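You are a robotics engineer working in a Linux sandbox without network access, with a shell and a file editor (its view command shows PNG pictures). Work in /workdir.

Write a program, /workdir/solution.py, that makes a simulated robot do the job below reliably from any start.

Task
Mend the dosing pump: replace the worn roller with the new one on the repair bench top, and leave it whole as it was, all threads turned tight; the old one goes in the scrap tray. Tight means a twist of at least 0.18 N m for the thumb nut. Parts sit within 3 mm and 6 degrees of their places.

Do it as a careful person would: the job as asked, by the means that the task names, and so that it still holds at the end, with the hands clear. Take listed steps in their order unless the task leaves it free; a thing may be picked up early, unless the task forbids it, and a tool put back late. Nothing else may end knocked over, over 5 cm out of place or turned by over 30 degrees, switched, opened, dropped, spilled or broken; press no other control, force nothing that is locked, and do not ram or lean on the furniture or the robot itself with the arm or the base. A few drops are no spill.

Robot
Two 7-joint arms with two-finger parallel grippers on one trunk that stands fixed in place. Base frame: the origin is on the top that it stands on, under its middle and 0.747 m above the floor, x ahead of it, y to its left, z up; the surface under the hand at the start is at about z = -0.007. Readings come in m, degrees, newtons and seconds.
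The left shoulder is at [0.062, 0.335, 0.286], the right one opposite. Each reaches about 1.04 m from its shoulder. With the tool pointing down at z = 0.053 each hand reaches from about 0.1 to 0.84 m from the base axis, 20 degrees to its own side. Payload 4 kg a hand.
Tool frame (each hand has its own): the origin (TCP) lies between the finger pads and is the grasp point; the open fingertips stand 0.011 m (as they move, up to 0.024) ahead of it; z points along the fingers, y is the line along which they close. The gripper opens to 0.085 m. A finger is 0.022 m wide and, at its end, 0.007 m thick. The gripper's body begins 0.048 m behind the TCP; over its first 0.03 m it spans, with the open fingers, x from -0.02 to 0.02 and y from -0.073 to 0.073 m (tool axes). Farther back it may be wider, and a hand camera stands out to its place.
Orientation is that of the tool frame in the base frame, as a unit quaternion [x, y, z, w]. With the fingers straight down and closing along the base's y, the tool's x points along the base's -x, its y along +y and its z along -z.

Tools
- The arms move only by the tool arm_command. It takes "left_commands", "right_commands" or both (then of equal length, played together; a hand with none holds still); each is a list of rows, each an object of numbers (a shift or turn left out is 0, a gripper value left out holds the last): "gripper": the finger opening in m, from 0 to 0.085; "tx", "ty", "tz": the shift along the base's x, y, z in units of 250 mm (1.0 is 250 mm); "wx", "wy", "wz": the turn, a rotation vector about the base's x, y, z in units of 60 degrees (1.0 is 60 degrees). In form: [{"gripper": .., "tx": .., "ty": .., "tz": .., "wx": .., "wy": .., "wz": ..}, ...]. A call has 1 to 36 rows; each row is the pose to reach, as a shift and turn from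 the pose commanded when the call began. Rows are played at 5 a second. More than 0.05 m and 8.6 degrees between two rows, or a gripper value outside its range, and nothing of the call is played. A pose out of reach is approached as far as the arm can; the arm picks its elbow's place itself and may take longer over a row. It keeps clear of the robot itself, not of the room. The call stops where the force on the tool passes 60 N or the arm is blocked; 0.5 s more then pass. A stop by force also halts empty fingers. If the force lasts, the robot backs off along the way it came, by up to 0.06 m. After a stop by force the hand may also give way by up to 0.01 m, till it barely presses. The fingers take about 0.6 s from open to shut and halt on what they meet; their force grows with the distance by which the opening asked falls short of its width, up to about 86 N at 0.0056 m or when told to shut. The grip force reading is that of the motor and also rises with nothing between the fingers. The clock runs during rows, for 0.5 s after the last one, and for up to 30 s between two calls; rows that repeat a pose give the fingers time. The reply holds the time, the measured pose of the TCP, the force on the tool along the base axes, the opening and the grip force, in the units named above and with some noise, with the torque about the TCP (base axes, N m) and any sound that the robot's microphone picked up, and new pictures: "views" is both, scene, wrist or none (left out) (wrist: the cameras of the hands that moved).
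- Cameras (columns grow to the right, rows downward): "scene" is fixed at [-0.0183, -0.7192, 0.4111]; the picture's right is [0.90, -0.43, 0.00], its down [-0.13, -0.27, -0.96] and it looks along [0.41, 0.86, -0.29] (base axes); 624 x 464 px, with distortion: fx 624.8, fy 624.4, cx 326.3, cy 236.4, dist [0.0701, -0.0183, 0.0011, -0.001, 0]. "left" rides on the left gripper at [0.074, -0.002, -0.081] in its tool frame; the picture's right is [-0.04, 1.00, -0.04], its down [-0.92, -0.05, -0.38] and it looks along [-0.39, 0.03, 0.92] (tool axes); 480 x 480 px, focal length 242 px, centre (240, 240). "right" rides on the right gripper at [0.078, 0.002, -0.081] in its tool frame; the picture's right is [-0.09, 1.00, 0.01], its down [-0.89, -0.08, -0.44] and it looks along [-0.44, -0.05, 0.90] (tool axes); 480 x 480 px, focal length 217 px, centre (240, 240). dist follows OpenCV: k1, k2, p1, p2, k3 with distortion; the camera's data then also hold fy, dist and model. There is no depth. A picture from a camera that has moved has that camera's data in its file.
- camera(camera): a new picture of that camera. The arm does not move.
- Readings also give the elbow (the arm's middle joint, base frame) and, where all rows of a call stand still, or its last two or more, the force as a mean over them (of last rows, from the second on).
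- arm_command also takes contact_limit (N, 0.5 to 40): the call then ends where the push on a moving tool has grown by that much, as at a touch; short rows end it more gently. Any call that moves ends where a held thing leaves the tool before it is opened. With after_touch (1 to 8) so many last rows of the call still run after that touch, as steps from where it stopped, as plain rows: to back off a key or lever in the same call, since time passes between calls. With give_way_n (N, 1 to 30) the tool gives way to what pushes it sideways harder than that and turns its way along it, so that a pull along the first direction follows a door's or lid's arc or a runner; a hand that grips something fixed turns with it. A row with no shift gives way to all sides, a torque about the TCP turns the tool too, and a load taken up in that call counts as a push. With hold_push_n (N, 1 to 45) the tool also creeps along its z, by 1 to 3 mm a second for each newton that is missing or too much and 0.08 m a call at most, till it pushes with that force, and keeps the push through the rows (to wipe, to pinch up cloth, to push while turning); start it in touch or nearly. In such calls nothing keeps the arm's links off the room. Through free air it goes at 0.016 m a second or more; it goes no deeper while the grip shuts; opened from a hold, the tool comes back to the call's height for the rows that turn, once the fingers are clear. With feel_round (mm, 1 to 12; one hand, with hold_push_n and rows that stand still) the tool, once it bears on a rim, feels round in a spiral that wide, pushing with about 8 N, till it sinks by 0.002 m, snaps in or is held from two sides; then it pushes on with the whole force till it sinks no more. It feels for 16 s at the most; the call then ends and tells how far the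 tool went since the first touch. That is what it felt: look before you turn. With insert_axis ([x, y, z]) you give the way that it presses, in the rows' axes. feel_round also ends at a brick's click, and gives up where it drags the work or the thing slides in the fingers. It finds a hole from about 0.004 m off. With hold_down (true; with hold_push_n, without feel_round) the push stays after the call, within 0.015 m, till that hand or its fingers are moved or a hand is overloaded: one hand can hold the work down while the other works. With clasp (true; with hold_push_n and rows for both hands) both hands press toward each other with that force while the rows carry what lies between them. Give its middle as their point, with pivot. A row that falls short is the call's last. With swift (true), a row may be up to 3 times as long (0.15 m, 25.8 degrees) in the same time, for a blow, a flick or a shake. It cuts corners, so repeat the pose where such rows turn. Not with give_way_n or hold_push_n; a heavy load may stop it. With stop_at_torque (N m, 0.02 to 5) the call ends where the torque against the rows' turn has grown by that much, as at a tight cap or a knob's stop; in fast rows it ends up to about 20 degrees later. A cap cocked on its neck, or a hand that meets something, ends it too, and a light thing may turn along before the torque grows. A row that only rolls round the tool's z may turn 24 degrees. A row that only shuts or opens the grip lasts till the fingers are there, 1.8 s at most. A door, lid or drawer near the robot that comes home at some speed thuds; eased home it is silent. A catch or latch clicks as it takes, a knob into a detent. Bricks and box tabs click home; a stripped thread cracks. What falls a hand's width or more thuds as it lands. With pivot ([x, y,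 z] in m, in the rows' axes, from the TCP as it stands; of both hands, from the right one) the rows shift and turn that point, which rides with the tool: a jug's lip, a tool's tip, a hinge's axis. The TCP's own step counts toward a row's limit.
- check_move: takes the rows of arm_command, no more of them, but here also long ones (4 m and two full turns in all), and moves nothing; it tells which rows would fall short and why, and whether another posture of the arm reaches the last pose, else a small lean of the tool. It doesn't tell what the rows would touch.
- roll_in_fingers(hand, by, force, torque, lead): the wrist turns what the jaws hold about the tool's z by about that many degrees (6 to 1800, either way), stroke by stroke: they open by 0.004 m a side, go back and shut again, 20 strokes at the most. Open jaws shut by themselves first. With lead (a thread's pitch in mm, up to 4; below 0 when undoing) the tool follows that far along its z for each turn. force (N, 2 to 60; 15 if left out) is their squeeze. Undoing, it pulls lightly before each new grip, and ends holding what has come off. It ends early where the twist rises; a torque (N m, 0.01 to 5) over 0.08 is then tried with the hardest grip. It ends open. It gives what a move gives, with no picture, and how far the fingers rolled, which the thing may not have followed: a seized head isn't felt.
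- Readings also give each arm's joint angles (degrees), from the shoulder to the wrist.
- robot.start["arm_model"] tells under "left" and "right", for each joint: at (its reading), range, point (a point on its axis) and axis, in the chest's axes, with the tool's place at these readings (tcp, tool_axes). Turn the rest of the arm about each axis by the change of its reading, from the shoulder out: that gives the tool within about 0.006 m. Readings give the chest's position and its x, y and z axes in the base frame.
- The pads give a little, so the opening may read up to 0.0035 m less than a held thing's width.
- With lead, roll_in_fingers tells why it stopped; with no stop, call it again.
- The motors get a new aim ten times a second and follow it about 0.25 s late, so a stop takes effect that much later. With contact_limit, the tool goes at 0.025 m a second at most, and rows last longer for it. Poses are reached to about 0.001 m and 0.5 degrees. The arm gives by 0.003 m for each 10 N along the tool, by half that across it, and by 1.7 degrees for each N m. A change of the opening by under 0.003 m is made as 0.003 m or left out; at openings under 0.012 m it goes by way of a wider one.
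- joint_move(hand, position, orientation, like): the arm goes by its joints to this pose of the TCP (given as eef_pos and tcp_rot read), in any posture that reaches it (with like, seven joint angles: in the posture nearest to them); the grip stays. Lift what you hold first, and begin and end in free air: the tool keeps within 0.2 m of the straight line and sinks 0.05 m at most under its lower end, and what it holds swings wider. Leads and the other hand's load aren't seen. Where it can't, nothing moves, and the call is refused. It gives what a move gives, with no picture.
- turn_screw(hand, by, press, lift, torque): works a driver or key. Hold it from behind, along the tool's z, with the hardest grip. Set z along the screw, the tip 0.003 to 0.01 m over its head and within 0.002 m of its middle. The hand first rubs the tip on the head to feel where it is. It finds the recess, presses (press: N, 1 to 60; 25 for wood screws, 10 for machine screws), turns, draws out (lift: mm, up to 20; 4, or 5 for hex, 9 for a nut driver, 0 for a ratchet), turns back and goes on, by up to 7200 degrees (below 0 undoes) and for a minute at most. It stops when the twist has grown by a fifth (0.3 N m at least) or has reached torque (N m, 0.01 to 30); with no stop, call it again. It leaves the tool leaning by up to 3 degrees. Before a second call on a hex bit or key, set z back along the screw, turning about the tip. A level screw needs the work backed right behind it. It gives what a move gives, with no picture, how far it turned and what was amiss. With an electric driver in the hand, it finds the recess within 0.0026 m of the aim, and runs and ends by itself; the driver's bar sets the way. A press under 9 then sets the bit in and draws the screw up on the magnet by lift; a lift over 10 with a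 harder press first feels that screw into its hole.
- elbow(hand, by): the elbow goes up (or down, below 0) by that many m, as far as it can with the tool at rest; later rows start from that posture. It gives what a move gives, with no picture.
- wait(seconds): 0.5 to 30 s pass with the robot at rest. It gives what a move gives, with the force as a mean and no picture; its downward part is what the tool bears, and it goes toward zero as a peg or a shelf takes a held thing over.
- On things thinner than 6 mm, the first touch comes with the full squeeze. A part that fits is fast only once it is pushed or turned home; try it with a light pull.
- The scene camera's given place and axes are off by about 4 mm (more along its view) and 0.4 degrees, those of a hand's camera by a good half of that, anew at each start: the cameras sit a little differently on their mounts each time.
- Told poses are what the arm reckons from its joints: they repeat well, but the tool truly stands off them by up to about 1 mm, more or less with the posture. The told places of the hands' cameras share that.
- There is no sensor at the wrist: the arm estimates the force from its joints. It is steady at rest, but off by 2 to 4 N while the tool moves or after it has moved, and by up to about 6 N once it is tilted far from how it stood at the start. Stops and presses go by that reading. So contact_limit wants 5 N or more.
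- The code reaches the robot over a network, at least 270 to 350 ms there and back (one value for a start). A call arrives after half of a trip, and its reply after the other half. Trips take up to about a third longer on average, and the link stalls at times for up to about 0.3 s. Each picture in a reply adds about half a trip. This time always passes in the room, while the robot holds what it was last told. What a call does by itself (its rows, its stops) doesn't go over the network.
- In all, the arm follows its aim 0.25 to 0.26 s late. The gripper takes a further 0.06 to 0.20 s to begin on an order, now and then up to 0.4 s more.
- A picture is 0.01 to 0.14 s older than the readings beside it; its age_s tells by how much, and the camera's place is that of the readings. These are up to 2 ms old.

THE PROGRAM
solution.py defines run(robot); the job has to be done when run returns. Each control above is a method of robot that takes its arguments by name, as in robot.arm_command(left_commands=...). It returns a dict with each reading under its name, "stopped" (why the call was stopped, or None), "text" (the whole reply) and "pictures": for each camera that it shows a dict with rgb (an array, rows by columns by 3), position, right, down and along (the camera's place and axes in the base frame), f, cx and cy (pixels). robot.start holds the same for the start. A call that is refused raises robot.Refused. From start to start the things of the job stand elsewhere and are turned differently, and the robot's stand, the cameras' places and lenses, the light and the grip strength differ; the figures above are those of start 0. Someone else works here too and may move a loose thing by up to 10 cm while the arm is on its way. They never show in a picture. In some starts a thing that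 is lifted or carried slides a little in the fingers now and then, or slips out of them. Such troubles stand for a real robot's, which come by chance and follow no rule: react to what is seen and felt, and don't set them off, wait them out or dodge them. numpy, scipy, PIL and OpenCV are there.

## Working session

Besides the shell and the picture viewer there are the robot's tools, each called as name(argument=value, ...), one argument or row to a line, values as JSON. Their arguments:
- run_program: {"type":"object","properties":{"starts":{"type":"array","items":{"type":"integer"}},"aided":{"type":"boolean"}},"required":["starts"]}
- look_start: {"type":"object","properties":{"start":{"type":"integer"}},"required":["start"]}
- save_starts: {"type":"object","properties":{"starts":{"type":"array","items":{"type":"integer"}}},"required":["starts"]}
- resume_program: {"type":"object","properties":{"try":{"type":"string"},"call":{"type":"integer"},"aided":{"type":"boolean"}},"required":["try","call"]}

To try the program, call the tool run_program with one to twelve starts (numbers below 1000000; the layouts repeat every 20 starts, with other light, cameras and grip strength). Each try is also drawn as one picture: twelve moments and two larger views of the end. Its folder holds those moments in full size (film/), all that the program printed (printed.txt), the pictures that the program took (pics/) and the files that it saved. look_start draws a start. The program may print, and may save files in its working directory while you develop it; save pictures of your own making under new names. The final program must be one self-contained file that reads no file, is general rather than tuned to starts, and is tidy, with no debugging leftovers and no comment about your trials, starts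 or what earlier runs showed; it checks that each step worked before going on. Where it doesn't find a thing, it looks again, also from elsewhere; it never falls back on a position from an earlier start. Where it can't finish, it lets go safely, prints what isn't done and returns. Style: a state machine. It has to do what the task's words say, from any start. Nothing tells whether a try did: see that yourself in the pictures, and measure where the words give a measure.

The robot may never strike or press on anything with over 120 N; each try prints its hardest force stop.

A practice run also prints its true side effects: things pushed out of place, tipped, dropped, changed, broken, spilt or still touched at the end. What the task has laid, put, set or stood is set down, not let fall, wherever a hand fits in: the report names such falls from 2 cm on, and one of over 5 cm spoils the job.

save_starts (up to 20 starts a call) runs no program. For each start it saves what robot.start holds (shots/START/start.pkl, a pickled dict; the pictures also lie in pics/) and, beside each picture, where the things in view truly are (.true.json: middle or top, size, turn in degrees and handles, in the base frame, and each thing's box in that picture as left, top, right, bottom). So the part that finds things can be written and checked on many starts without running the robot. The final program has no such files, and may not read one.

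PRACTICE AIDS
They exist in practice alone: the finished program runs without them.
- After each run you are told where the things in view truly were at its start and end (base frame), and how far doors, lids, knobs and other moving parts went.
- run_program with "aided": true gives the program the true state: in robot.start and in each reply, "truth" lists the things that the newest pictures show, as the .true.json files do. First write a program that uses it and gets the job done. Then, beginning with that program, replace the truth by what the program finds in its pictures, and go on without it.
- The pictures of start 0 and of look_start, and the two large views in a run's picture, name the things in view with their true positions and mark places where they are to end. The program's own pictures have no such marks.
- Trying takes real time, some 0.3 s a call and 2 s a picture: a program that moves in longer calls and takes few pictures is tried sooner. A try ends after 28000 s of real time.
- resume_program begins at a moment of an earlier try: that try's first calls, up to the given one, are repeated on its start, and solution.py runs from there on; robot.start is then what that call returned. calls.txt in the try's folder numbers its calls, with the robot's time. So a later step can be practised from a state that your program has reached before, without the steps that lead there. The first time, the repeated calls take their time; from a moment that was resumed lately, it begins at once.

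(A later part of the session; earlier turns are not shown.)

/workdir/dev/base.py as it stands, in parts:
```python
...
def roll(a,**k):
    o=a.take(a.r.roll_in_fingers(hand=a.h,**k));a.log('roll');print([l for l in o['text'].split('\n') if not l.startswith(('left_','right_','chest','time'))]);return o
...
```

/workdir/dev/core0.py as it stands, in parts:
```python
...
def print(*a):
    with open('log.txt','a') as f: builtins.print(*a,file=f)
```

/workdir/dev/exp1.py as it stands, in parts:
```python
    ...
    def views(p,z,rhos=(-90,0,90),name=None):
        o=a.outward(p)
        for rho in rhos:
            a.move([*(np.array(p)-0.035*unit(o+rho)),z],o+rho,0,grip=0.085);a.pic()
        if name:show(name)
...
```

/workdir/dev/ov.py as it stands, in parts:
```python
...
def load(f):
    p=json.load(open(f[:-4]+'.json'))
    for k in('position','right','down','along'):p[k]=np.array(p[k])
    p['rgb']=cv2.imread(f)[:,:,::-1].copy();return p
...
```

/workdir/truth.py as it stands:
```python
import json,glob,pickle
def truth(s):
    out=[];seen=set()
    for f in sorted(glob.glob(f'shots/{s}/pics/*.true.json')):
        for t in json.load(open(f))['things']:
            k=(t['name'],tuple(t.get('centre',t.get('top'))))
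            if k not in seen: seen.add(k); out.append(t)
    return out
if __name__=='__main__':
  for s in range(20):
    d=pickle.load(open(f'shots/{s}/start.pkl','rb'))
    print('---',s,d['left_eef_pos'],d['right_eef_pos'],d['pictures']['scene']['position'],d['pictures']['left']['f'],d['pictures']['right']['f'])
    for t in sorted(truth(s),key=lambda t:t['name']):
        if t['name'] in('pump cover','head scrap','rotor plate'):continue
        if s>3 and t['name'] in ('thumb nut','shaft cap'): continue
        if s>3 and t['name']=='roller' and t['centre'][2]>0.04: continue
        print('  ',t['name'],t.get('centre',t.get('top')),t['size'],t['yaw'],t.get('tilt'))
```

```bash
cd /workdir; mkdir -p src; cat > src/a_head.py <<'E'
"""Mend the dosing pump: swap the worn roller for the new one and put the pump together again.

One arm does the work, guided by its hand camera and by touch. Lengths are in m and angles in degrees. The sizes of
the pump and its parts are those of a pump of scale 1; place, height, turn and scale are measured at every start.
"""
import cv2
import numpy as np
from scipy import ndimage
from scipy.optimize import least_squares
from scipy.spatial.transform import Rotation as Rot


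# ----------------------------------------------------------------------------------------------------------------------
# Geometry
# ----------------------------------------------------------------------------------------------------------------------

UP = np.array([0.0, 0.0, 1.0])


def wrap(angle, period=360.0):
    return (angle + period / 2) % period - period / 2


def unit(angle):
    """The level unit vector with this bearing."""
    return np.array([np.cos(np.radians(angle)), np.sin(np.radians(angle)), 0.0])


def bearing(vector):
    return float(np.degrees(np.arctan2(vector[1], vector[0])))


def span(a, b):
    """The level distance between points."""
    return np.linalg.norm(np.asarray(a)[..., :2] - np.asarray(b)[..., :2], axis=-1)


def at_height(point, z):
    return np.array([point[0], point[1], z])


def ramp(value, low, high):
    return np.clip((value - low) / (high - low), 0.0, 1.0)


def turn(yaw):
    return Rot.from_euler("z", yaw, degrees=True)


def grid(centre, radius, step):
    """Points on a level square round the centre, as rows by columns by 3."""
    ticks = np.arange(-radius, radius + step / 2, step)
    x, y = np.meshgrid(ticks, ticks, indexing="ij")
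    return np.stack([x, y, 0 * x], axis=-1) + centre


class Pose:
    """Place, orientation and scale of a thing; its origin is the middle of its foot."""

    def __init__(self, pos, rot=None, scale=1.0):
        self.pos = np.array(pos, float)
        self.rot = Rot.identity() if rot is None else rot
        self.scale = scale
        self.axes = self.rot.as_matrix()

    def __call__(self, points):
        return self.pos + self.scale * np.asarray(points) @ self.axes.T

    def __mul__(self, inner):
        return Pose(self(inner.pos), self.rot * inner.rot, self.scale * inner.scale)

    def inverse(self):
        return Pose(-self.pos @ self.axes / self.scale, self.rot.inv(), 1 / self.scale)

    @property
    def axis(self):
        return self.axes[:, 2]

    @property
    def yaw(self):
        return bearing(self.axes[:, 0])

    @property
    def tilt(self):
        return float(np.degrees(np.arccos(np.clip(self.axis[2], -1, 1))))


class Solid:
    """An upright cylinder at a, or the hull of two equal ones at a and b."""

    def __init__(self, radius, low, high, a=(0.0, 0.0), b=None):
        self.radius, self.low, self.high = radius, low, high
        self.a = np.array(a[:2], float)
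        self.b = self.a if b is None else np.array(b[:2], float)
        angles = np.linspace(0, 2 * np.pi, 72 if radius > 0.03 else 28, endpoint=False)
        ring = radius * np.c_[np.cos(angles), np.sin(angles), 0 * angles]
        ends = [self.a] if b is None else [self.a, self.b]
        self.corners = np.vstack([ring + at_height(end, z) for end in ends for z in (low, high)])

    def distance(self, points):
        line = self.b - self.a
        share = np.clip((points[..., :2] - self.a) @ line / max(line @ line, 1e-12), 0, 1)
        aside = span(points, self.a + share[..., None] * line) - self.radius
        above = np.maximum(points[..., 2] - self.high, self.low - points[..., 2])
        return np.hypot(np.maximum(aside, 0), np.maximum(above, 0)) + np.minimum(np.maximum(aside, above), 0)


def tool_rot(heading, pitch=0.0):
    """Fingers down and the hand camera toward the heading; pitch leans the fingertips toward the heading."""
    return Rot.from_euler("ZXY", [heading, 180.0, pitch], degrees=True)


def fingertip(opening):
    """How far the fingertips stand ahead of the TCP at this opening."""
    link = 0.0571
    return 0.0245 - link + np.sqrt(link ** 2 - (opening / 2 - 0.005) ** 2)


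E
cat > src/b_model.py <<'E'
# ----------------------------------------------------------------------------------------------------------------------
# The pump and its parts. The pump's x points from its shaft toward the tube's ends.
# ----------------------------------------------------------------------------------------------------------------------

STUDS = [0.0627 * unit(angle) for angle in (180, 60, -60)]
PINS = [0.0255 * unit(angle) for angle in (0, 120, -120)]
DECK = Solid(0.0715, 0.055, 0.063)
TUBE_ENDS = [Solid(0.0033, 0.070, 0.071, (0.075, side * 0.019), (0.089, side * 0.019)) for side in (1, -1)]
CLAMPS = [Solid(0.0075, 0.063, 0.076, (0.062, side * 0.019), (0.069, side * 0.019)) for side in (1, -1)]
NUT_SOLIDS = [Solid(0.0122, 0.028, 0.041), Solid(0.006, 0.0, 0.028)]
COVER_SOLIDS = [Solid(0.047, 0.0, 0.032), Solid(0.0168, 0.032, 0.053)]
E
cat > src/c_vision.py <<'E'
# ----------------------------------------------------------------------------------------------------------------------
# Pictures
# ----------------------------------------------------------------------------------------------------------------------

def ratio(a, b):
    return np.log((a + 6) / (b + 6))


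# Shades fall across the outline of a thing; colours tell from 0 to 1 whether a pixel belongs to it.
CHANNELS = {
    "green shade": lambda r, g, b: g - (r + b) / 2,
    "warm shade": lambda r, g, b: r - b,
    "pale shade": lambda r, g, b: r - 0.7 * b,
    "red shade": lambda r, g, b: r - (g + b) / 2,
    "blue shade": lambda r, g, b: b - (r + g) / 2 - 0.3 * r,
    "dark shade": lambda r, g, b: -np.maximum(g, b),
    "green": lambda r, g, b: ramp(np.minimum(ratio(g, r), ratio(g, b)), 0.08, 0.22),
    "red": lambda r, g, b: ramp(ratio(r, g), 0.45, 0.75) * ramp(ratio(g, b) - 0.4 * ratio(r, g), 0.35, 0.1)
    * ramp(ratio(r, b), 0.3, 0.6) * ramp(r, 35, 60),
    "orange": lambda r, g, b: ramp(ratio(r, g), 0.2, 0.35) * ramp(ratio(g, b) - 0.4 * ratio(r, g), 0.1, 0.35),
    "blue": lambda r, g, b: ramp(ratio(b, r), 0.75, 1.05) * ramp(ratio(b, g), 0.2, 0.4),
}


class View:
    """A picture with its camera. The mount is the correction of a hand camera's told place (shift and turn)."""

    def __init__(self, picture, mount=None, tool=None, opening=0.085):
        self.rgb = cv2.GaussianBlur(np.asarray(picture["rgb"], np.float32), (0, 0), 0.7)
        self.position = np.array(picture["position"], float)
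        self.axes = np.c_[picture["right"], picture["down"], picture["along"]]
        self.focal = np.array([picture["f"], picture.get("fy", picture["f"])])
        self.centre = np.array([picture["cx"], picture["cy"]]) - 0.5
        self.dist = picture.get("dist")
        self.mount = np.zeros(6) if mount is None else mount
        self.tool = tool
        self.maps = {"open": self._open_area(opening)}

    def _open_area(self, opening):
        """Where the picture shows the room rather than the gripper."""
        area = np.ones(self.rgb.shape[:2], np.float32)
        if self.tool is None:
            return area
        half, tip = opening / 2, fingertip(opening)
        pad = [(0.012, half, tip + 0.001), (0.012, half + 0.016, tip + 0.001),
               (0.012, half, tip - 0.04), (0.012, half + 0.022, tip - 0.04)]
        link = [(0.017, half - 0.002, tip - 0.034), (0.017, half + 0.03, tip - 0.034),
                (0.021, 0.004, -0.07), (0.021, 0.078, -0.05), (0.021, 0.078, -0.08)]
        palm = [(0.04, 0.0, -0.06), (0.04, 0.05, -0.06), (0.04, 0.0, -0.085), (0.04, 0.05, -0.085)]
        for side in (1, -1):
            for shape in (pad, link, palm):
                pixels = self.project(self.tool([(face * x, side * y, z) for x, y, z in shape for face in (1, -1)]))
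                cv2.fillConvexPoly(area, cv2.convexHull(np.clip(pixels, -5e3, 5e3).round().astype(np.int32)), 0.0)
        return cv2.erode(area, np.ones((3, 3) if self.mount.any() else (15, 15)))

    def project(self, points, mount=None):
        mount = self.mount if mount is None else mount
        local = (np.asarray(points) - self.position) @ self.axes - mount[:3]
        local = local - np.cross(mount[3:], local)
        flat = np.where(local[..., 2:] > 1e-3, local[..., :2] / np.maximum(local[..., 2:], 1e-3), 30.0)
        if self.dist is not None:
            radial = np.minimum((flat ** 2).sum(axis=-1, keepdims=True), 1.0)
            flat = flat * (1 + self.dist[0] * radial + self.dist[1] * radial ** 2 + self.dist[4] * radial ** 3)
        return self.centre + self.focal * flat

    def map(self, name):
        if name not in self.maps:
            self.maps[name] = CHANNELS[name](*np.moveaxis(self.rgb, -1, 0)).astype(np.float32)
        return self.maps[name]

    def sample(self, name, pixels):
        return ndimage.map_coordinates(self.map(name), [pixels[..., 1], pixels[..., 0]], order=1, cval=0.0)

    def shows(self, pixels):
        return self.sample("open", pixels) > 0.99

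    def seen(self, name, points):
        """The channel's value at these points of the room, and whether they are in view."""
        pixels = self.project(points)
        shown = self.shows(pixels)
        return self.sample(name, pixels) * shown, shown


def mean_seen(views, name, points, doubt=1e-3):
    """The mean of a channel over the views that show each point; doubt counts as so many views that show nothing."""
    values, shown = zip(*(view.seen(name, points) for view in views))
    return np.sum(values, axis=0) / (np.sum(shown, axis=0) + doubt)


def hull(view, pose, solid):
    """A solid's outline: its corners in the thing's frame and in the picture, and its sides' outward normals."""
    pixels = view.project(pose(solid.corners))
    order = cv2.convexHull(pixels.astype(np.float32), returnPoints=False)[:, 0]
    pixels = pixels[order]
    sides = np.roll(pixels, -1, axis=0) - pixels
    normals = np.c_[sides[:, 1], -sides[:, 0]] / (np.linalg.norm(sides, axis=1, keepdims=True) + 1e-9)
    return solid.corners[order], pixels, normals


def covered(pixels, outline, margin):
    _, corners, normals = outline
    if len(corners) < 3:
        return np.zeros(pixels.shape[:-1], bool)
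    return (pixels @ normals.T - (corners * normals).sum(axis=1)).max(axis=-1) < margin


def contour(view, pose, solids, screens=()):
    """Evenly spaced points on the outline of a thing, with their normals, but for those that a screen hides."""
    outlines = [hull(view, pose, solid) for solid in solids]
    hiding = [hull(view, other, solid) for other, others in screens for solid in others]
    points, directions = [], []
    for outline in outlines:
        corners, pixels, normals = outline
        ends = np.r_[0, np.cumsum(np.linalg.norm(np.roll(pixels, -1, axis=0) - pixels, axis=1) + 1e-9)]
        marks = np.arange(0, ends[-1], max(1.5, ends[-1] / 200))
        side = np.searchsorted(ends, marks, side="right") - 1
        share = ((marks - ends[side]) / np.diff(ends)[side])[:, None]
        spots = corners[side] * (1 - share) + np.roll(corners, -1, axis=0)[side] * share
        where = view.project(pose(spots))
        keep = view.shows(where + 2 * normals[side]) & view.shows(where - normals[side])
        for other in outlines + hiding:
            if other is not outline:
                keep &= ~covered(where, other, 1.5)
        points.append(spots[keep])
        directions.append(normals[side][keep])
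    return np.vstack(points), np.vstack(directions)


def find_edges(view, shade, pixels, normals, reach):
    """How far along each normal the shade falls most steeply, and how steep that is."""
    steps = np.arange(-reach - 1.5, reach + 1.75, 0.5)
    probes = pixels[:, None] + steps[:, None] * normals[:, None]
    profile, shown = view.sample(shade, probes), view.shows(probes)
    fall = (profile[:, :-4] - profile[:, 4:]) * (shown[:, :-4] & shown[:, 4:])
    steps = steps[2:-2]
    best = np.argmax((fall * (1 - 0.4 * (steps / reach) ** 2))[:, 1:-1], axis=1) + 1
    before, peak, after = (fall[np.arange(len(best)), best + k] for k in (-1, 0, 1))
    shift = (after - before) / np.maximum(2 * peak - before - after, 1e-3) / 4
    return steps[best] + np.clip(shift, -0.5, 0.5), peak * (np.abs(shift) < 1.0)


def fit_outlines(views, scene, guess, spread, reaches=(8, 4, 2, 2), contrast=12.0):
    """Fit parameters so that the outlines of a scene lie on the edges in the views.

    scene(parameters) gives the things as (pose, solids, shade) and a camera mount or None. Things hide each other's
    outlines where they overlap; one without a shade only hides. Returns the parameters and, for each thing with a
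    shade, the share of its outline that lies on an edge.
    """
    guess, spread = np.array(guess, float), np.array(spread, float)
    state, support = np.zeros(len(guess)), None
    for reach in reaches:
        things, mount = scene(guess + state * spread)
        marks = []
        for index, (pose, solids, shade) in enumerate(things):
            screens = [thing[:2] for thing in things[:index]]
            for view in views if shade else ():
                points, normals = contour(view, pose, solids, screens)
                if len(points):
                    pixels = view.project(pose(points), mount)
                    offsets, steepness = find_edges(view, shade, pixels, normals, reach)
                    goals = (pixels * normals).sum(axis=1) + offsets
                    marks.append((index, view, points, normals, goals, ramp(steepness, contrast / 3, contrast)))
        if not marks:
            return guess, [0.0 for thing in things if thing[2]]

        def misses(trial):
            placed, trial_mount = scene(guess + trial * spread)
            return [(view.project(placed[index][0](points), trial_mount) * normals).sum(axis=1) - goals
                    for index, view, points, normals, goals, _ in marks]

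        def residuals(trial):
            miss = np.concatenate(misses(trial)) / (0.25 * reach)
            weight = np.concatenate([mark[-1] for mark in marks])
            return np.r_[0.6 * weight * np.sign(miss) * np.sqrt(np.log1p(miss ** 2)), trial]

        state = least_squares(residuals, state, method="lm", ftol=1e-3, max_nfev=10 * len(state) + 10).x
        found, total = np.zeros(len(things)), np.zeros(len(things))
        for mark, miss in zip(marks, misses(state)):
            found[mark[0]] += (mark[-1] * ramp(np.abs(miss), 1.6, 0.8)).sum()
            total[mark[0]] += len(miss)
        support = [found[k] / max(total[k], 12) for k, thing in enumerate(things) if thing[2]]
    return guess + state * spread, support


E
cat > dev/dv.py <<'E'
import sys,glob,json,pickle,re,time
sys.path.insert(0,'/workdir')
exec(''.join(open(f).read() for f in sorted(glob.glob('/workdir/src/*.py'))))
from truth import truth
np.set_printoptions(precision=2,suppress=True,linewidth=200)
def startof(run): return int(re.search(r'start(\d+)',run).group(1))
def loadpic(f):
    p=json.load(open(f[:-4]+'.json'));p['rgb']=cv2.imread(f)[:,:,::-1].copy();return p
def camtool(s,h):
    d=pickle.load(open(f'/workdir/shots/{s}/start.pkl','rb'));p=d['pictures'][h]
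    return Pose(p['position'],Rot.from_matrix(np.c_[p['right'],p['down'],p['along']])).inverse()*Pose(d[h+'_eef_pos'],Rot.from_quat(d[h+'_tcp_rot']))
def loadview(f,mount=None,opening=0.085):
    p=loadpic(f);h=f.split('_')[-1][:-4]
    if h=='scene':return View(p)
    tool=Pose(p['position'],Rot.from_matrix(np.c_[p['right'],p['down'],p['along']]))*camtool(startof(f),h)
    v=View(p,mount,tool,opening);v.file=f;return v
def truepump(s):
    T=truth(s%20);b=[t for t in T if t['name']=='pump body'][0]
    P=np.array([t['centre'] for t in T if t['name']=='thumb nut']);c=P.mean(0)
    return Pose([c[0],c[1],b['foot_top_z'][0]],turn(b['yaw']-90),(b['size'][0]+b['size'][1])/0.337)
def draw(v,things,half=None,size=500,mask=False):
    pts=[v.project(t[0](contour(v,t[0],t[1],[u[:2] for u in things[:i]])[0])) for i,t in enumerate(things) if t[2]]
    pts=np.vstack(pts);c=(pts.min(0)+pts.max(0))/2 if len(pts) else np.array([240,240]);half=half or (np.ptp(pts,axis=0).max()/2+8 if len(pts) else 240)
    S=size/2/half;M=np.array([[S,0,size/2-S*c[0]],[0,S,size/2-S*c[1]]])
    rgb=v.rgb.copy()
    if mask: rgb[...,0]+=70*(1-v.maps['open'])
    im=np.ascontiguousarray(cv2.warpAffine(rgb,M,(size,size),flags=cv2.INTER_CUBIC).clip(0,255).astype(np.uint8)[:,:,::-1])
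    for u in pts@M[:,:2].T+M[:,2]: cv2.circle(im,(int(round(u[0])),int(round(u[1]))),1 if S>3 else 0,(0,255,255),-1)
    return im
def sheet(ims,cols,out='/workdir/pics/m.png'):
    ims=list(ims)+[np.zeros_like(ims[0])]*(-len(ims)%cols)
    cv2.imwrite(out,np.vstack([np.hstack(ims[i:i+cols]) for i in range(0,len(ims),cols)]))
E
cat > dev/t1.py <<'E'
from dv import *
ims=[];D=[]
for run in sorted(glob.glob('/workdir/runs/010*')):
    s=startof(run);fs=[f for f in sorted(glob.glob(run+'/pics/*.png'))][9:13]
    mount=np.zeros(6);V=[loadview(f,mount) for f in fs];P=truepump(s)
    def scene(q):
        pump=Pose(q[:3],turn(q[3]),q[4]);d=q[14:]
        nut=[Solid(d[0],d[1],0.041),Solid(0.006,0,0.028)]
        def sc(pose,a,b,z):
            return pose
        T=[(pump*Pose(STUDS[i]*d[2]+UP*(0.079+q[5+i])),NUT_SOLIDS[:1],'dark shade') for i in range(3)]
        T=[(t[0]*Pose([0,0,0.0345*(1-d[0])],None,d[0]),)+t[1:] for t in T]
        T+=[(t[0],NUT_SOLIDS[1:],None) for t in T[:3]]+[(pump*Pose(UP*0.074),COVER_SOLIDS,None),(pump,CLAMPS,None)]
        T+=[(pump*Pose([d[3],d[4]*sg,d[5]]),[TUBE_ENDS[i]],'warm shade') for i,sg in enumerate((1,-1))]
        T+=[(pump*Pose([0,0,d[6]+0.059*(1-d[7])],None,d[7]),[DECK],'green shade')]
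        return T,q[8:14]
    T=truth(s);lift=[]
    for st in STUDS:
        n=min([t for t in T if t['name']=='thumb nut'],key=lambda t:span(t['centre'],P(st)));lift.append(((n['yaw']-P.yaw-90+1)%360)/360*0.001)
    g=[*P.pos,P.yaw,P.scale,*lift,0,0,0,0,0,0,1,0,1,0,0,0,0,1]
    sp=[.005,.005,.0001,3,.0005,.0005,.0005,.0005,.003,.003,.003,.005,.005,.005,.05,1,.05,.005,.005,.005,.005,.05]
    t=time.time();q,sup=fit_outlines(V,scene,g,sp,(10,6,4,2,2))
    print(s,(q[:2]-P.pos[:2])*1e3,'%.1f'%(q[3]-P.yaw),q[8:11]*1e3,np.degrees(q[11:14]),np.array(sup),'%.1fs'%(time.time()-t));D.append(np.r_[q[14:],q[5:8]-lift])
    mount[:]=q[8:14]
    if s in(1,3):ims+=[draw(v,scene(q)[0],mask=True) for v in V[:3]]
np.set_printoptions(precision=4);print(np.mean(D,0),'\n',np.std(D,0));sheet(ims,3)
E
cd dev; python3 t1.py
```

```text
Traceback (most recent call last):
  File "/workdir/dev/t1.py", line 5, in <module>
    mount=np.zeros(6);V=[loadview(f,mount) for f in fs];P=truepump(s)
                                                          ~~~~~~~~^^^
  File "/workdir/dev/dv.py", line 18, in truepump
    T=truth(s%20);b=[t for t in T if t['name']=='pump body'][0]
                    ~~~~~~~~~~~~~~~~~~~~~~~~~~~~~~~~~~~~~~~~^^^
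IndexError: list index out of range
```

View /workdir/pics/m.png

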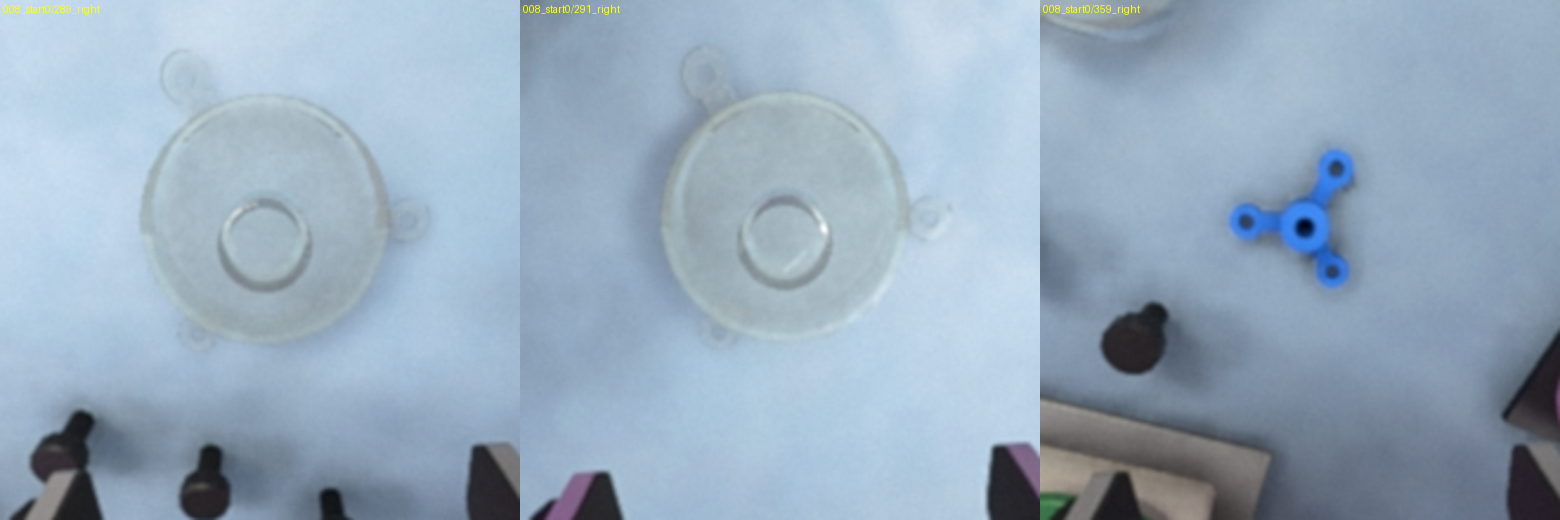

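```bash
cd /workdir && ls && ls runs && cat truth.py && cat src/a_head.py src/b_model.py src/c_vision.py
```

```text
dev
lg.sh
lsp.py
mont.py
pics
runs
shots
solution.py
src
start0
truth.py
002_start0
003_start0
004_start0
006_start0
006_start4
006_start5
006_start8
007_start4
007_start5
008_start0
008_start6
009_start1
010_start1
010_start10
010_start11
010_start12
010_start13
010_start2
010_start3
010_start7
010_start8
010_start9
011_start1
import json,glob,pickle
def truth(s):
    out=[];seen=set()
    for f in sorted(glob.glob(f'shots/{s}/pics/*.true.json')):
        for t in json.load(open(f))['things']:
            k=(t['name'],tuple(t.get('centre',t.get('top'))))
            if k not in seen: seen.add(k); out.append(t)
    return out
if __name__=='__main__':
  for s in range(20):
    d=pickle.load(open(f'shots/{s}/start.pkl','rb'))
    print('---',s,d['left_eef_pos'],d['right_eef_pos'],d['pictures']['scene']['position'],d['pictures']['left']['f'],d['pictures']['right']['f'])
    for t in sorted(truth(s),key=lambda t:t['name']):
        if t['name'] in('pump cover','head scrap','rotor plate'):continue
        if s>3 and t['name'] in ('thumb nut','shaft cap'): continue
        if s>3 and t['name']=='roller' and t['centre'][2]>0.04: continue
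        print('  ',t['name'],t.get('centre',t.get('top')),t['size'],t['yaw'],t.get('tilt'))
"""Mend the dosing pump: swap the worn roller for the new one and put the pump together again.

One arm does the work, guided by its hand camera and by touch. Lengths are in m and angles in degrees. The sizes of
the pump and its parts are those of a pump of scale 1; place, height, turn and scale are measured at every start.
"""
import cv2
import numpy as np
from scipy import ndimage
from scipy.optimize import least_squares
from scipy.spatial.transform import Rotation as Rot


# ----------------------------------------------------------------------------------------------------------------------
# Geometry
# ----------------------------------------------------------------------------------------------------------------------

UP = np.array([0.0, 0.0, 1.0])


def wrap(angle, period=360.0):
    return (angle + period / 2) % period - period / 2


def unit(angle):
    """The level unit vector with this bearing."""
    return np.array([np.cos(np.radians(angle)), np.sin(np.radians(angle)), 0.0])


def bearing(vector):
    return float(np.degrees(np.arctan2(vector[1], vector[0])))


def span(a, b):
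    """The level distance between points."""
    return np.linalg.norm(np.asarray(a)[..., :2] - np.asarray(b)[..., :2], axis=-1)


def at_height(point, z):
    return np.array([point[0], point[1], z])


def ramp(value, low, high):
    return np.clip((value - low) / (high - low), 0.0, 1.0)


def turn(yaw):
    return Rot.from_euler("z", yaw, degrees=True)


def grid(centre, radius, step):
    """Points on a level square round the centre, as rows by columns by 3."""
    ticks = np.arange(-radius, radius + step / 2, step)
    x, y = np.meshgrid(ticks, ticks, indexing="ij")
    return np.stack([x, y, 0 * x], axis=-1) + centre


class Pose:
    """Place, orientation and scale of a thing; its origin is the middle of its foot."""

    def __init__(self, pos, rot=None, scale=1.0):
        self.pos = np.array(pos, float)
        self.rot = Rot.identity() if rot is None else rot
        self.scale = scale
        self.axes = self.rot.as_matrix()

    def __call__(self, points):
        return self.pos + self.scale * np.asarray(points) @ self.axes.T

    def __mul__(self, inner):
        return Pose(self(inner.pos), self.rot * inner.rot, self.scale * inner.scale)

    def inverse(self):
        return Pose(-self.pos @ self.axes / self.scale, self.rot.inv(), 1 / self.scale)

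    @property
    def axis(self):
        return self.axes[:, 2]

    @property
    def yaw(self):
        return bearing(self.axes[:, 0])

    @property
    def tilt(self):
        return float(np.degrees(np.arccos(np.clip(self.axis[2], -1, 1))))


class Solid:
    """An upright cylinder at a, or the hull of two equal ones at a and b."""

    def __init__(self, radius, low, high, a=(0.0, 0.0), b=None):
        self.radius, self.low, self.high = radius, low, high
        self.a = np.array(a[:2], float)
        self.b = self.a if b is None else np.array(b[:2], float)
        angles = np.linspace(0, 2 * np.pi, 72 if radius > 0.03 else 28, endpoint=False)
        ring = radius * np.c_[np.cos(angles), np.sin(angles), 0 * angles]
        ends = [self.a] if b is None else [self.a, self.b]
        self.corners = np.vstack([ring + at_height(end, z) for end in ends for z in (low, high)])

    def distance(self, points):
        line = self.b - self.a
        share = np.clip((points[..., :2] - self.a) @ line / max(line @ line, 1e-12), 0, 1)
        aside = span(points, self.a + share[..., None] * line) - self.radius
        above = np.maximum(points[..., 2] - self.high, self.low - points[..., 2])
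        return np.hypot(np.maximum(aside, 0), np.maximum(above, 0)) + np.minimum(np.maximum(aside, above), 0)


def tool_rot(heading, pitch=0.0):
    """Fingers down and the hand camera toward the heading; pitch leans the fingertips toward the heading."""
    return Rot.from_euler("ZXY", [heading, 180.0, pitch], degrees=True)


def fingertip(opening):
    """How far the fingertips stand ahead of the TCP at this opening."""
    link = 0.0571
    return 0.0245 - link + np.sqrt(link ** 2 - (opening / 2 - 0.005) ** 2)


# ----------------------------------------------------------------------------------------------------------------------
# The pump and its parts. The pump's x points from its shaft toward the tube's ends.
# ----------------------------------------------------------------------------------------------------------------------

STUDS = [0.0627 * unit(angle) for angle in (180, 60, -60)]
PINS = [0.0255 * unit(angle) for angle in (0, 120, -120)]
DECK = Solid(0.0715, 0.055, 0.063)
TUBE_ENDS = [Solid(0.0033, 0.070, 0.071, (0.075, side * 0.019), (0.089, side * 0.019)) for side in (1, -1)]
CLAMPS = [Solid(0.0075, 0.063, 0.076, (0.062, side * 0.019), (0.069, side * 0.019)) for side in (1, -1)]
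NUT_SOLIDS = [Solid(0.0122, 0.028, 0.041), Solid(0.006, 0.0, 0.028)]
COVER_SOLIDS = [Solid(0.047, 0.0, 0.032), Solid(0.0168, 0.032, 0.053)]
# ----------------------------------------------------------------------------------------------------------------------
# Pictures
# ----------------------------------------------------------------------------------------------------------------------

def ratio(a, b):
    return np.log((a + 6) / (b + 6))


# Shades fall across the outline of a thing; colours tell from 0 to 1 whether a pixel belongs to it.
CHANNELS = {
    "green shade": lambda r, g, b: g - (r + b) / 2,
    "warm shade": lambda r, g, b: r - b,
    "pale shade": lambda r, g, b: r - 0.7 * b,
    "red shade": lambda r, g, b: r - (g + b) / 2,
    "blue shade": lambda r, g, b: b - (r + g) / 2 - 0.3 * r,
    "dark shade": lambda r, g, b: -np.maximum(g, b),
    "green": lambda r, g, b: ramp(np.minimum(ratio(g, r), ratio(g, b)), 0.08, 0.22),
    "red": lambda r, g, b: ramp(ratio(r, g), 0.45, 0.75) * ramp(ratio(g, b) - 0.4 * ratio(r, g), 0.35, 0.1)
    * ramp(ratio(r, b), 0.3, 0.6) * ramp(r, 35, 60),
    "orange": lambda r, g, b: ramp(ratio(r, g), 0.2, 0.35) * ramp(ratio(g, b) - 0.4 * ratio(r, g), 0.1, 0.35),
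    "blue": lambda r, g, b: ramp(ratio(b, r), 0.75, 1.05) * ramp(ratio(b, g), 0.2, 0.4),
}


class View:
    """A picture with its camera. The mount is the correction of a hand camera's told place (shift and turn)."""

    def __init__(self, picture, mount=None, tool=None, opening=0.085):
        self.rgb = cv2.GaussianBlur(np.asarray(picture["rgb"], np.float32), (0, 0), 0.7)
        self.position = np.array(picture["position"], float)
        self.axes = np.c_[picture["right"], picture["down"], picture["along"]]
        self.focal = np.array([picture["f"], picture.get("fy", picture["f"])])
        self.centre = np.array([picture["cx"], picture["cy"]]) - 0.5
        self.dist = picture.get("dist")
        self.mount = np.zeros(6) if mount is None else mount
        self.tool = tool
        self.maps = {"open": self._open_area(opening)}

    def _open_area(self, opening):
        """Where the picture shows the room rather than the gripper."""
        area = np.ones(self.rgb.shape[:2], np.float32)
        if self.tool is None:
            return area
        half, tip = opening / 2, fingertip(opening)
        pad = [(0.012, half, tip + 0.001), (0.012, half + 0.016, tip + 0.001),
               (0.012, half, tip - 0.04), (0.012, half + 0.022, tip - 0.04)]
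        link = [(0.017, half - 0.002, tip - 0.034), (0.017, half + 0.03, tip - 0.034),
                (0.021, 0.004, -0.07), (0.021, 0.078, -0.05), (0.021, 0.078, -0.08)]
        palm = [(0.04, 0.0, -0.06), (0.04, 0.05, -0.06), (0.04, 0.0, -0.085), (0.04, 0.05, -0.085)]
        for side in (1, -1):
            for shape in (pad, link, palm):
                pixels = self.project(self.tool([(face * x, side * y, z) for x, y, z in shape for face in (1, -1)]))
                cv2.fillConvexPoly(area, cv2.convexHull(np.clip(pixels, -5e3, 5e3).round().astype(np.int32)), 0.0)
        return cv2.erode(area, np.ones((3, 3) if self.mount.any() else (15, 15)))

    def project(self, points, mount=None):
        mount = self.mount if mount is None else mount
        local = (np.asarray(points) - self.position) @ self.axes - mount[:3]
        local = local - np.cross(mount[3:], local)
        flat = np.where(local[..., 2:] > 1e-3, local[..., :2] / np.maximum(local[..., 2:], 1e-3), 30.0)
        if self.dist is not None:
            radial = np.minimum((flat ** 2).sum(axis=-1, keepdims=True), 1.0)
            flat = flat * (1 + self.dist[0] * radial + self.dist[1] * radial ** 2 + self.dist[4] * radial ** 3)
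        return self.centre + self.focal * flat

    def map(self, name):
        if name not in self.maps:
            self.maps[name] = CHANNELS[name](*np.moveaxis(self.rgb, -1, 0)).astype(np.float32)
        return self.maps[name]

    def sample(self, name, pixels):
        return ndimage.map_coordinates(self.map(name), [pixels[..., 1], pixels[..., 0]], order=1, cval=0.0)

    def shows(self, pixels):
        return self.sample("open", pixels) > 0.99

    def seen(self, name, points):
        """The channel's value at these points of the room, and whether they are in view."""
        pixels = self.project(points)
        shown = self.shows(pixels)
        return self.sample(name, pixels) * shown, shown


def mean_seen(views, name, points, doubt=1e-3):
    """The mean of a channel over the views that show each point; doubt counts as so many views that show nothing."""
    values, shown = zip(*(view.seen(name, points) for view in views))
    return np.sum(values, axis=0) / (np.sum(shown, axis=0) + doubt)


def hull(view, pose, solid):
    """A solid's outline: its corners in the thing's frame and in the picture, and its sides' outward normals."""
    pixels = view.project(pose(solid.corners))
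    order = cv2.convexHull(pixels.astype(np.float32), returnPoints=False)[:, 0]
    pixels = pixels[order]
    sides = np.roll(pixels, -1, axis=0) - pixels
    normals = np.c_[sides[:, 1], -sides[:, 0]] / (np.linalg.norm(sides, axis=1, keepdims=True) + 1e-9)
    return solid.corners[order], pixels, normals


def covered(pixels, outline, margin):
    _, corners, normals = outline
    if len(corners) < 3:
        return np.zeros(pixels.shape[:-1], bool)
    return (pixels @ normals.T - (corners * normals).sum(axis=1)).max(axis=-1) < margin


def contour(view, pose, solids, screens=()):
    """Evenly spaced points on the outline of a thing, with their normals, but for those that a screen hides."""
    outlines = [hull(view, pose, solid) for solid in solids]
    hiding = [hull(view, other, solid) for other, others in screens for solid in others]
    points, directions = [], []
    for outline in outlines:
        corners, pixels, normals = outline
        ends = np.r_[0, np.cumsum(np.linalg.norm(np.roll(pixels, -1, axis=0) - pixels, axis=1) + 1e-9)]
        marks = np.arange(0, ends[-1], max(1.5, ends[-1] / 200))
        side = np.searchsorted(ends, marks, side="right") - 1
        share = ((marks - ends[side]) / np.diff(ends)[side])[:, None]
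        spots = corners[side] * (1 - share) + np.roll(corners, -1, axis=0)[side] * share
        where = view.project(pose(spots))
        keep = view.shows(where + 2 * normals[side]) & view.shows(where - normals[side])
        for other in outlines + hiding:
            if other is not outline:
                keep &= ~covered(where, other, 1.5)
        points.append(spots[keep])
        directions.append(normals[side][keep])
    return np.vstack(points), np.vstack(directions)


def find_edges(view, shade, pixels, normals, reach):
    """How far along each normal the shade falls most steeply, and how steep that is."""
    steps = np.arange(-reach - 1.5, reach + 1.75, 0.5)
    probes = pixels[:, None] + steps[:, None] * normals[:, None]
    profile, shown = view.sample(shade, probes), view.shows(probes)
    fall = (profile[:, :-4] - profile[:, 4:]) * (shown[:, :-4] & shown[:, 4:])
    steps = steps[2:-2]
    best = np.argmax((fall * (1 - 0.4 * (steps / reach) ** 2))[:, 1:-1], axis=1) + 1
    before, peak, after = (fall[np.arange(len(best)), best + k] for k in (-1, 0, 1))
    shift = (after - before) / np.maximum(2 * peak - before - after, 1e-3) / 4
    return steps[best] + np.clip(shift, -0.5, 0.5), peak * (np.abs(shift) < 1.0)


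def fit_outlines(views, scene, guess, spread, reaches=(8, 4, 2, 2), contrast=12.0):
    """Fit parameters so that the outlines of a scene lie on the edges in the views.

    scene(parameters) gives the things as (pose, solids, shade) and a camera mount or None. Things hide each other's
    outlines where they overlap; one without a shade only hides. Returns the parameters and, for each thing with a
    shade, the share of its outline that lies on an edge.
    """
    guess, spread = np.array(guess, float), np.array(spread, float)
    state, support = np.zeros(len(guess)), None
    for reach in reaches:
        things, mount = scene(guess + state * spread)
        marks = []
        for index, (pose, solids, shade) in enumerate(things):
            screens = [thing[:2] for thing in things[:index]]
            for view in views if shade else ():
                points, normals = contour(view, pose, solids, screens)
                if len(points):
                    pixels = view.project(pose(points), mount)
                    offsets, steepness = find_edges(view, shade, pixels, normals, reach)
                    goals = (pixels * normals).sum(axis=1) + offsets
                    marks.append((index, view, points, normals, goals, ramp(steepness, contrast / 3, contrast)))
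        if not marks:
            return guess, [0.0 for thing in things if thing[2]]

        def misses(trial):
            placed, trial_mount = scene(guess + trial * spread)
            return [(view.project(placed[index][0](points), trial_mount) * normals).sum(axis=1) - goals
                    for index, view, points, normals, goals, _ in marks]

        def residuals(trial):
            miss = np.concatenate(misses(trial)) / (0.25 * reach)
            weight = np.concatenate([mark[-1] for mark in marks])
            return np.r_[0.6 * weight * np.sign(miss) * np.sqrt(np.log1p(miss ** 2)), trial]

        state = least_squares(residuals, state, method="lm", ftol=1e-3, max_nfev=10 * len(state) + 10).x
        found, total = np.zeros(len(things)), np.zeros(len(things))
        for mark, miss in zip(marks, misses(state)):
            found[mark[0]] += (mark[-1] * ramp(np.abs(miss), 1.6, 0.8)).sum()
            total[mark[0]] += len(miss)
        support = [found[k] / max(total[k], 12) for k, thing in enumerate(things) if thing[2]]
    return guess + state * spread, support
```

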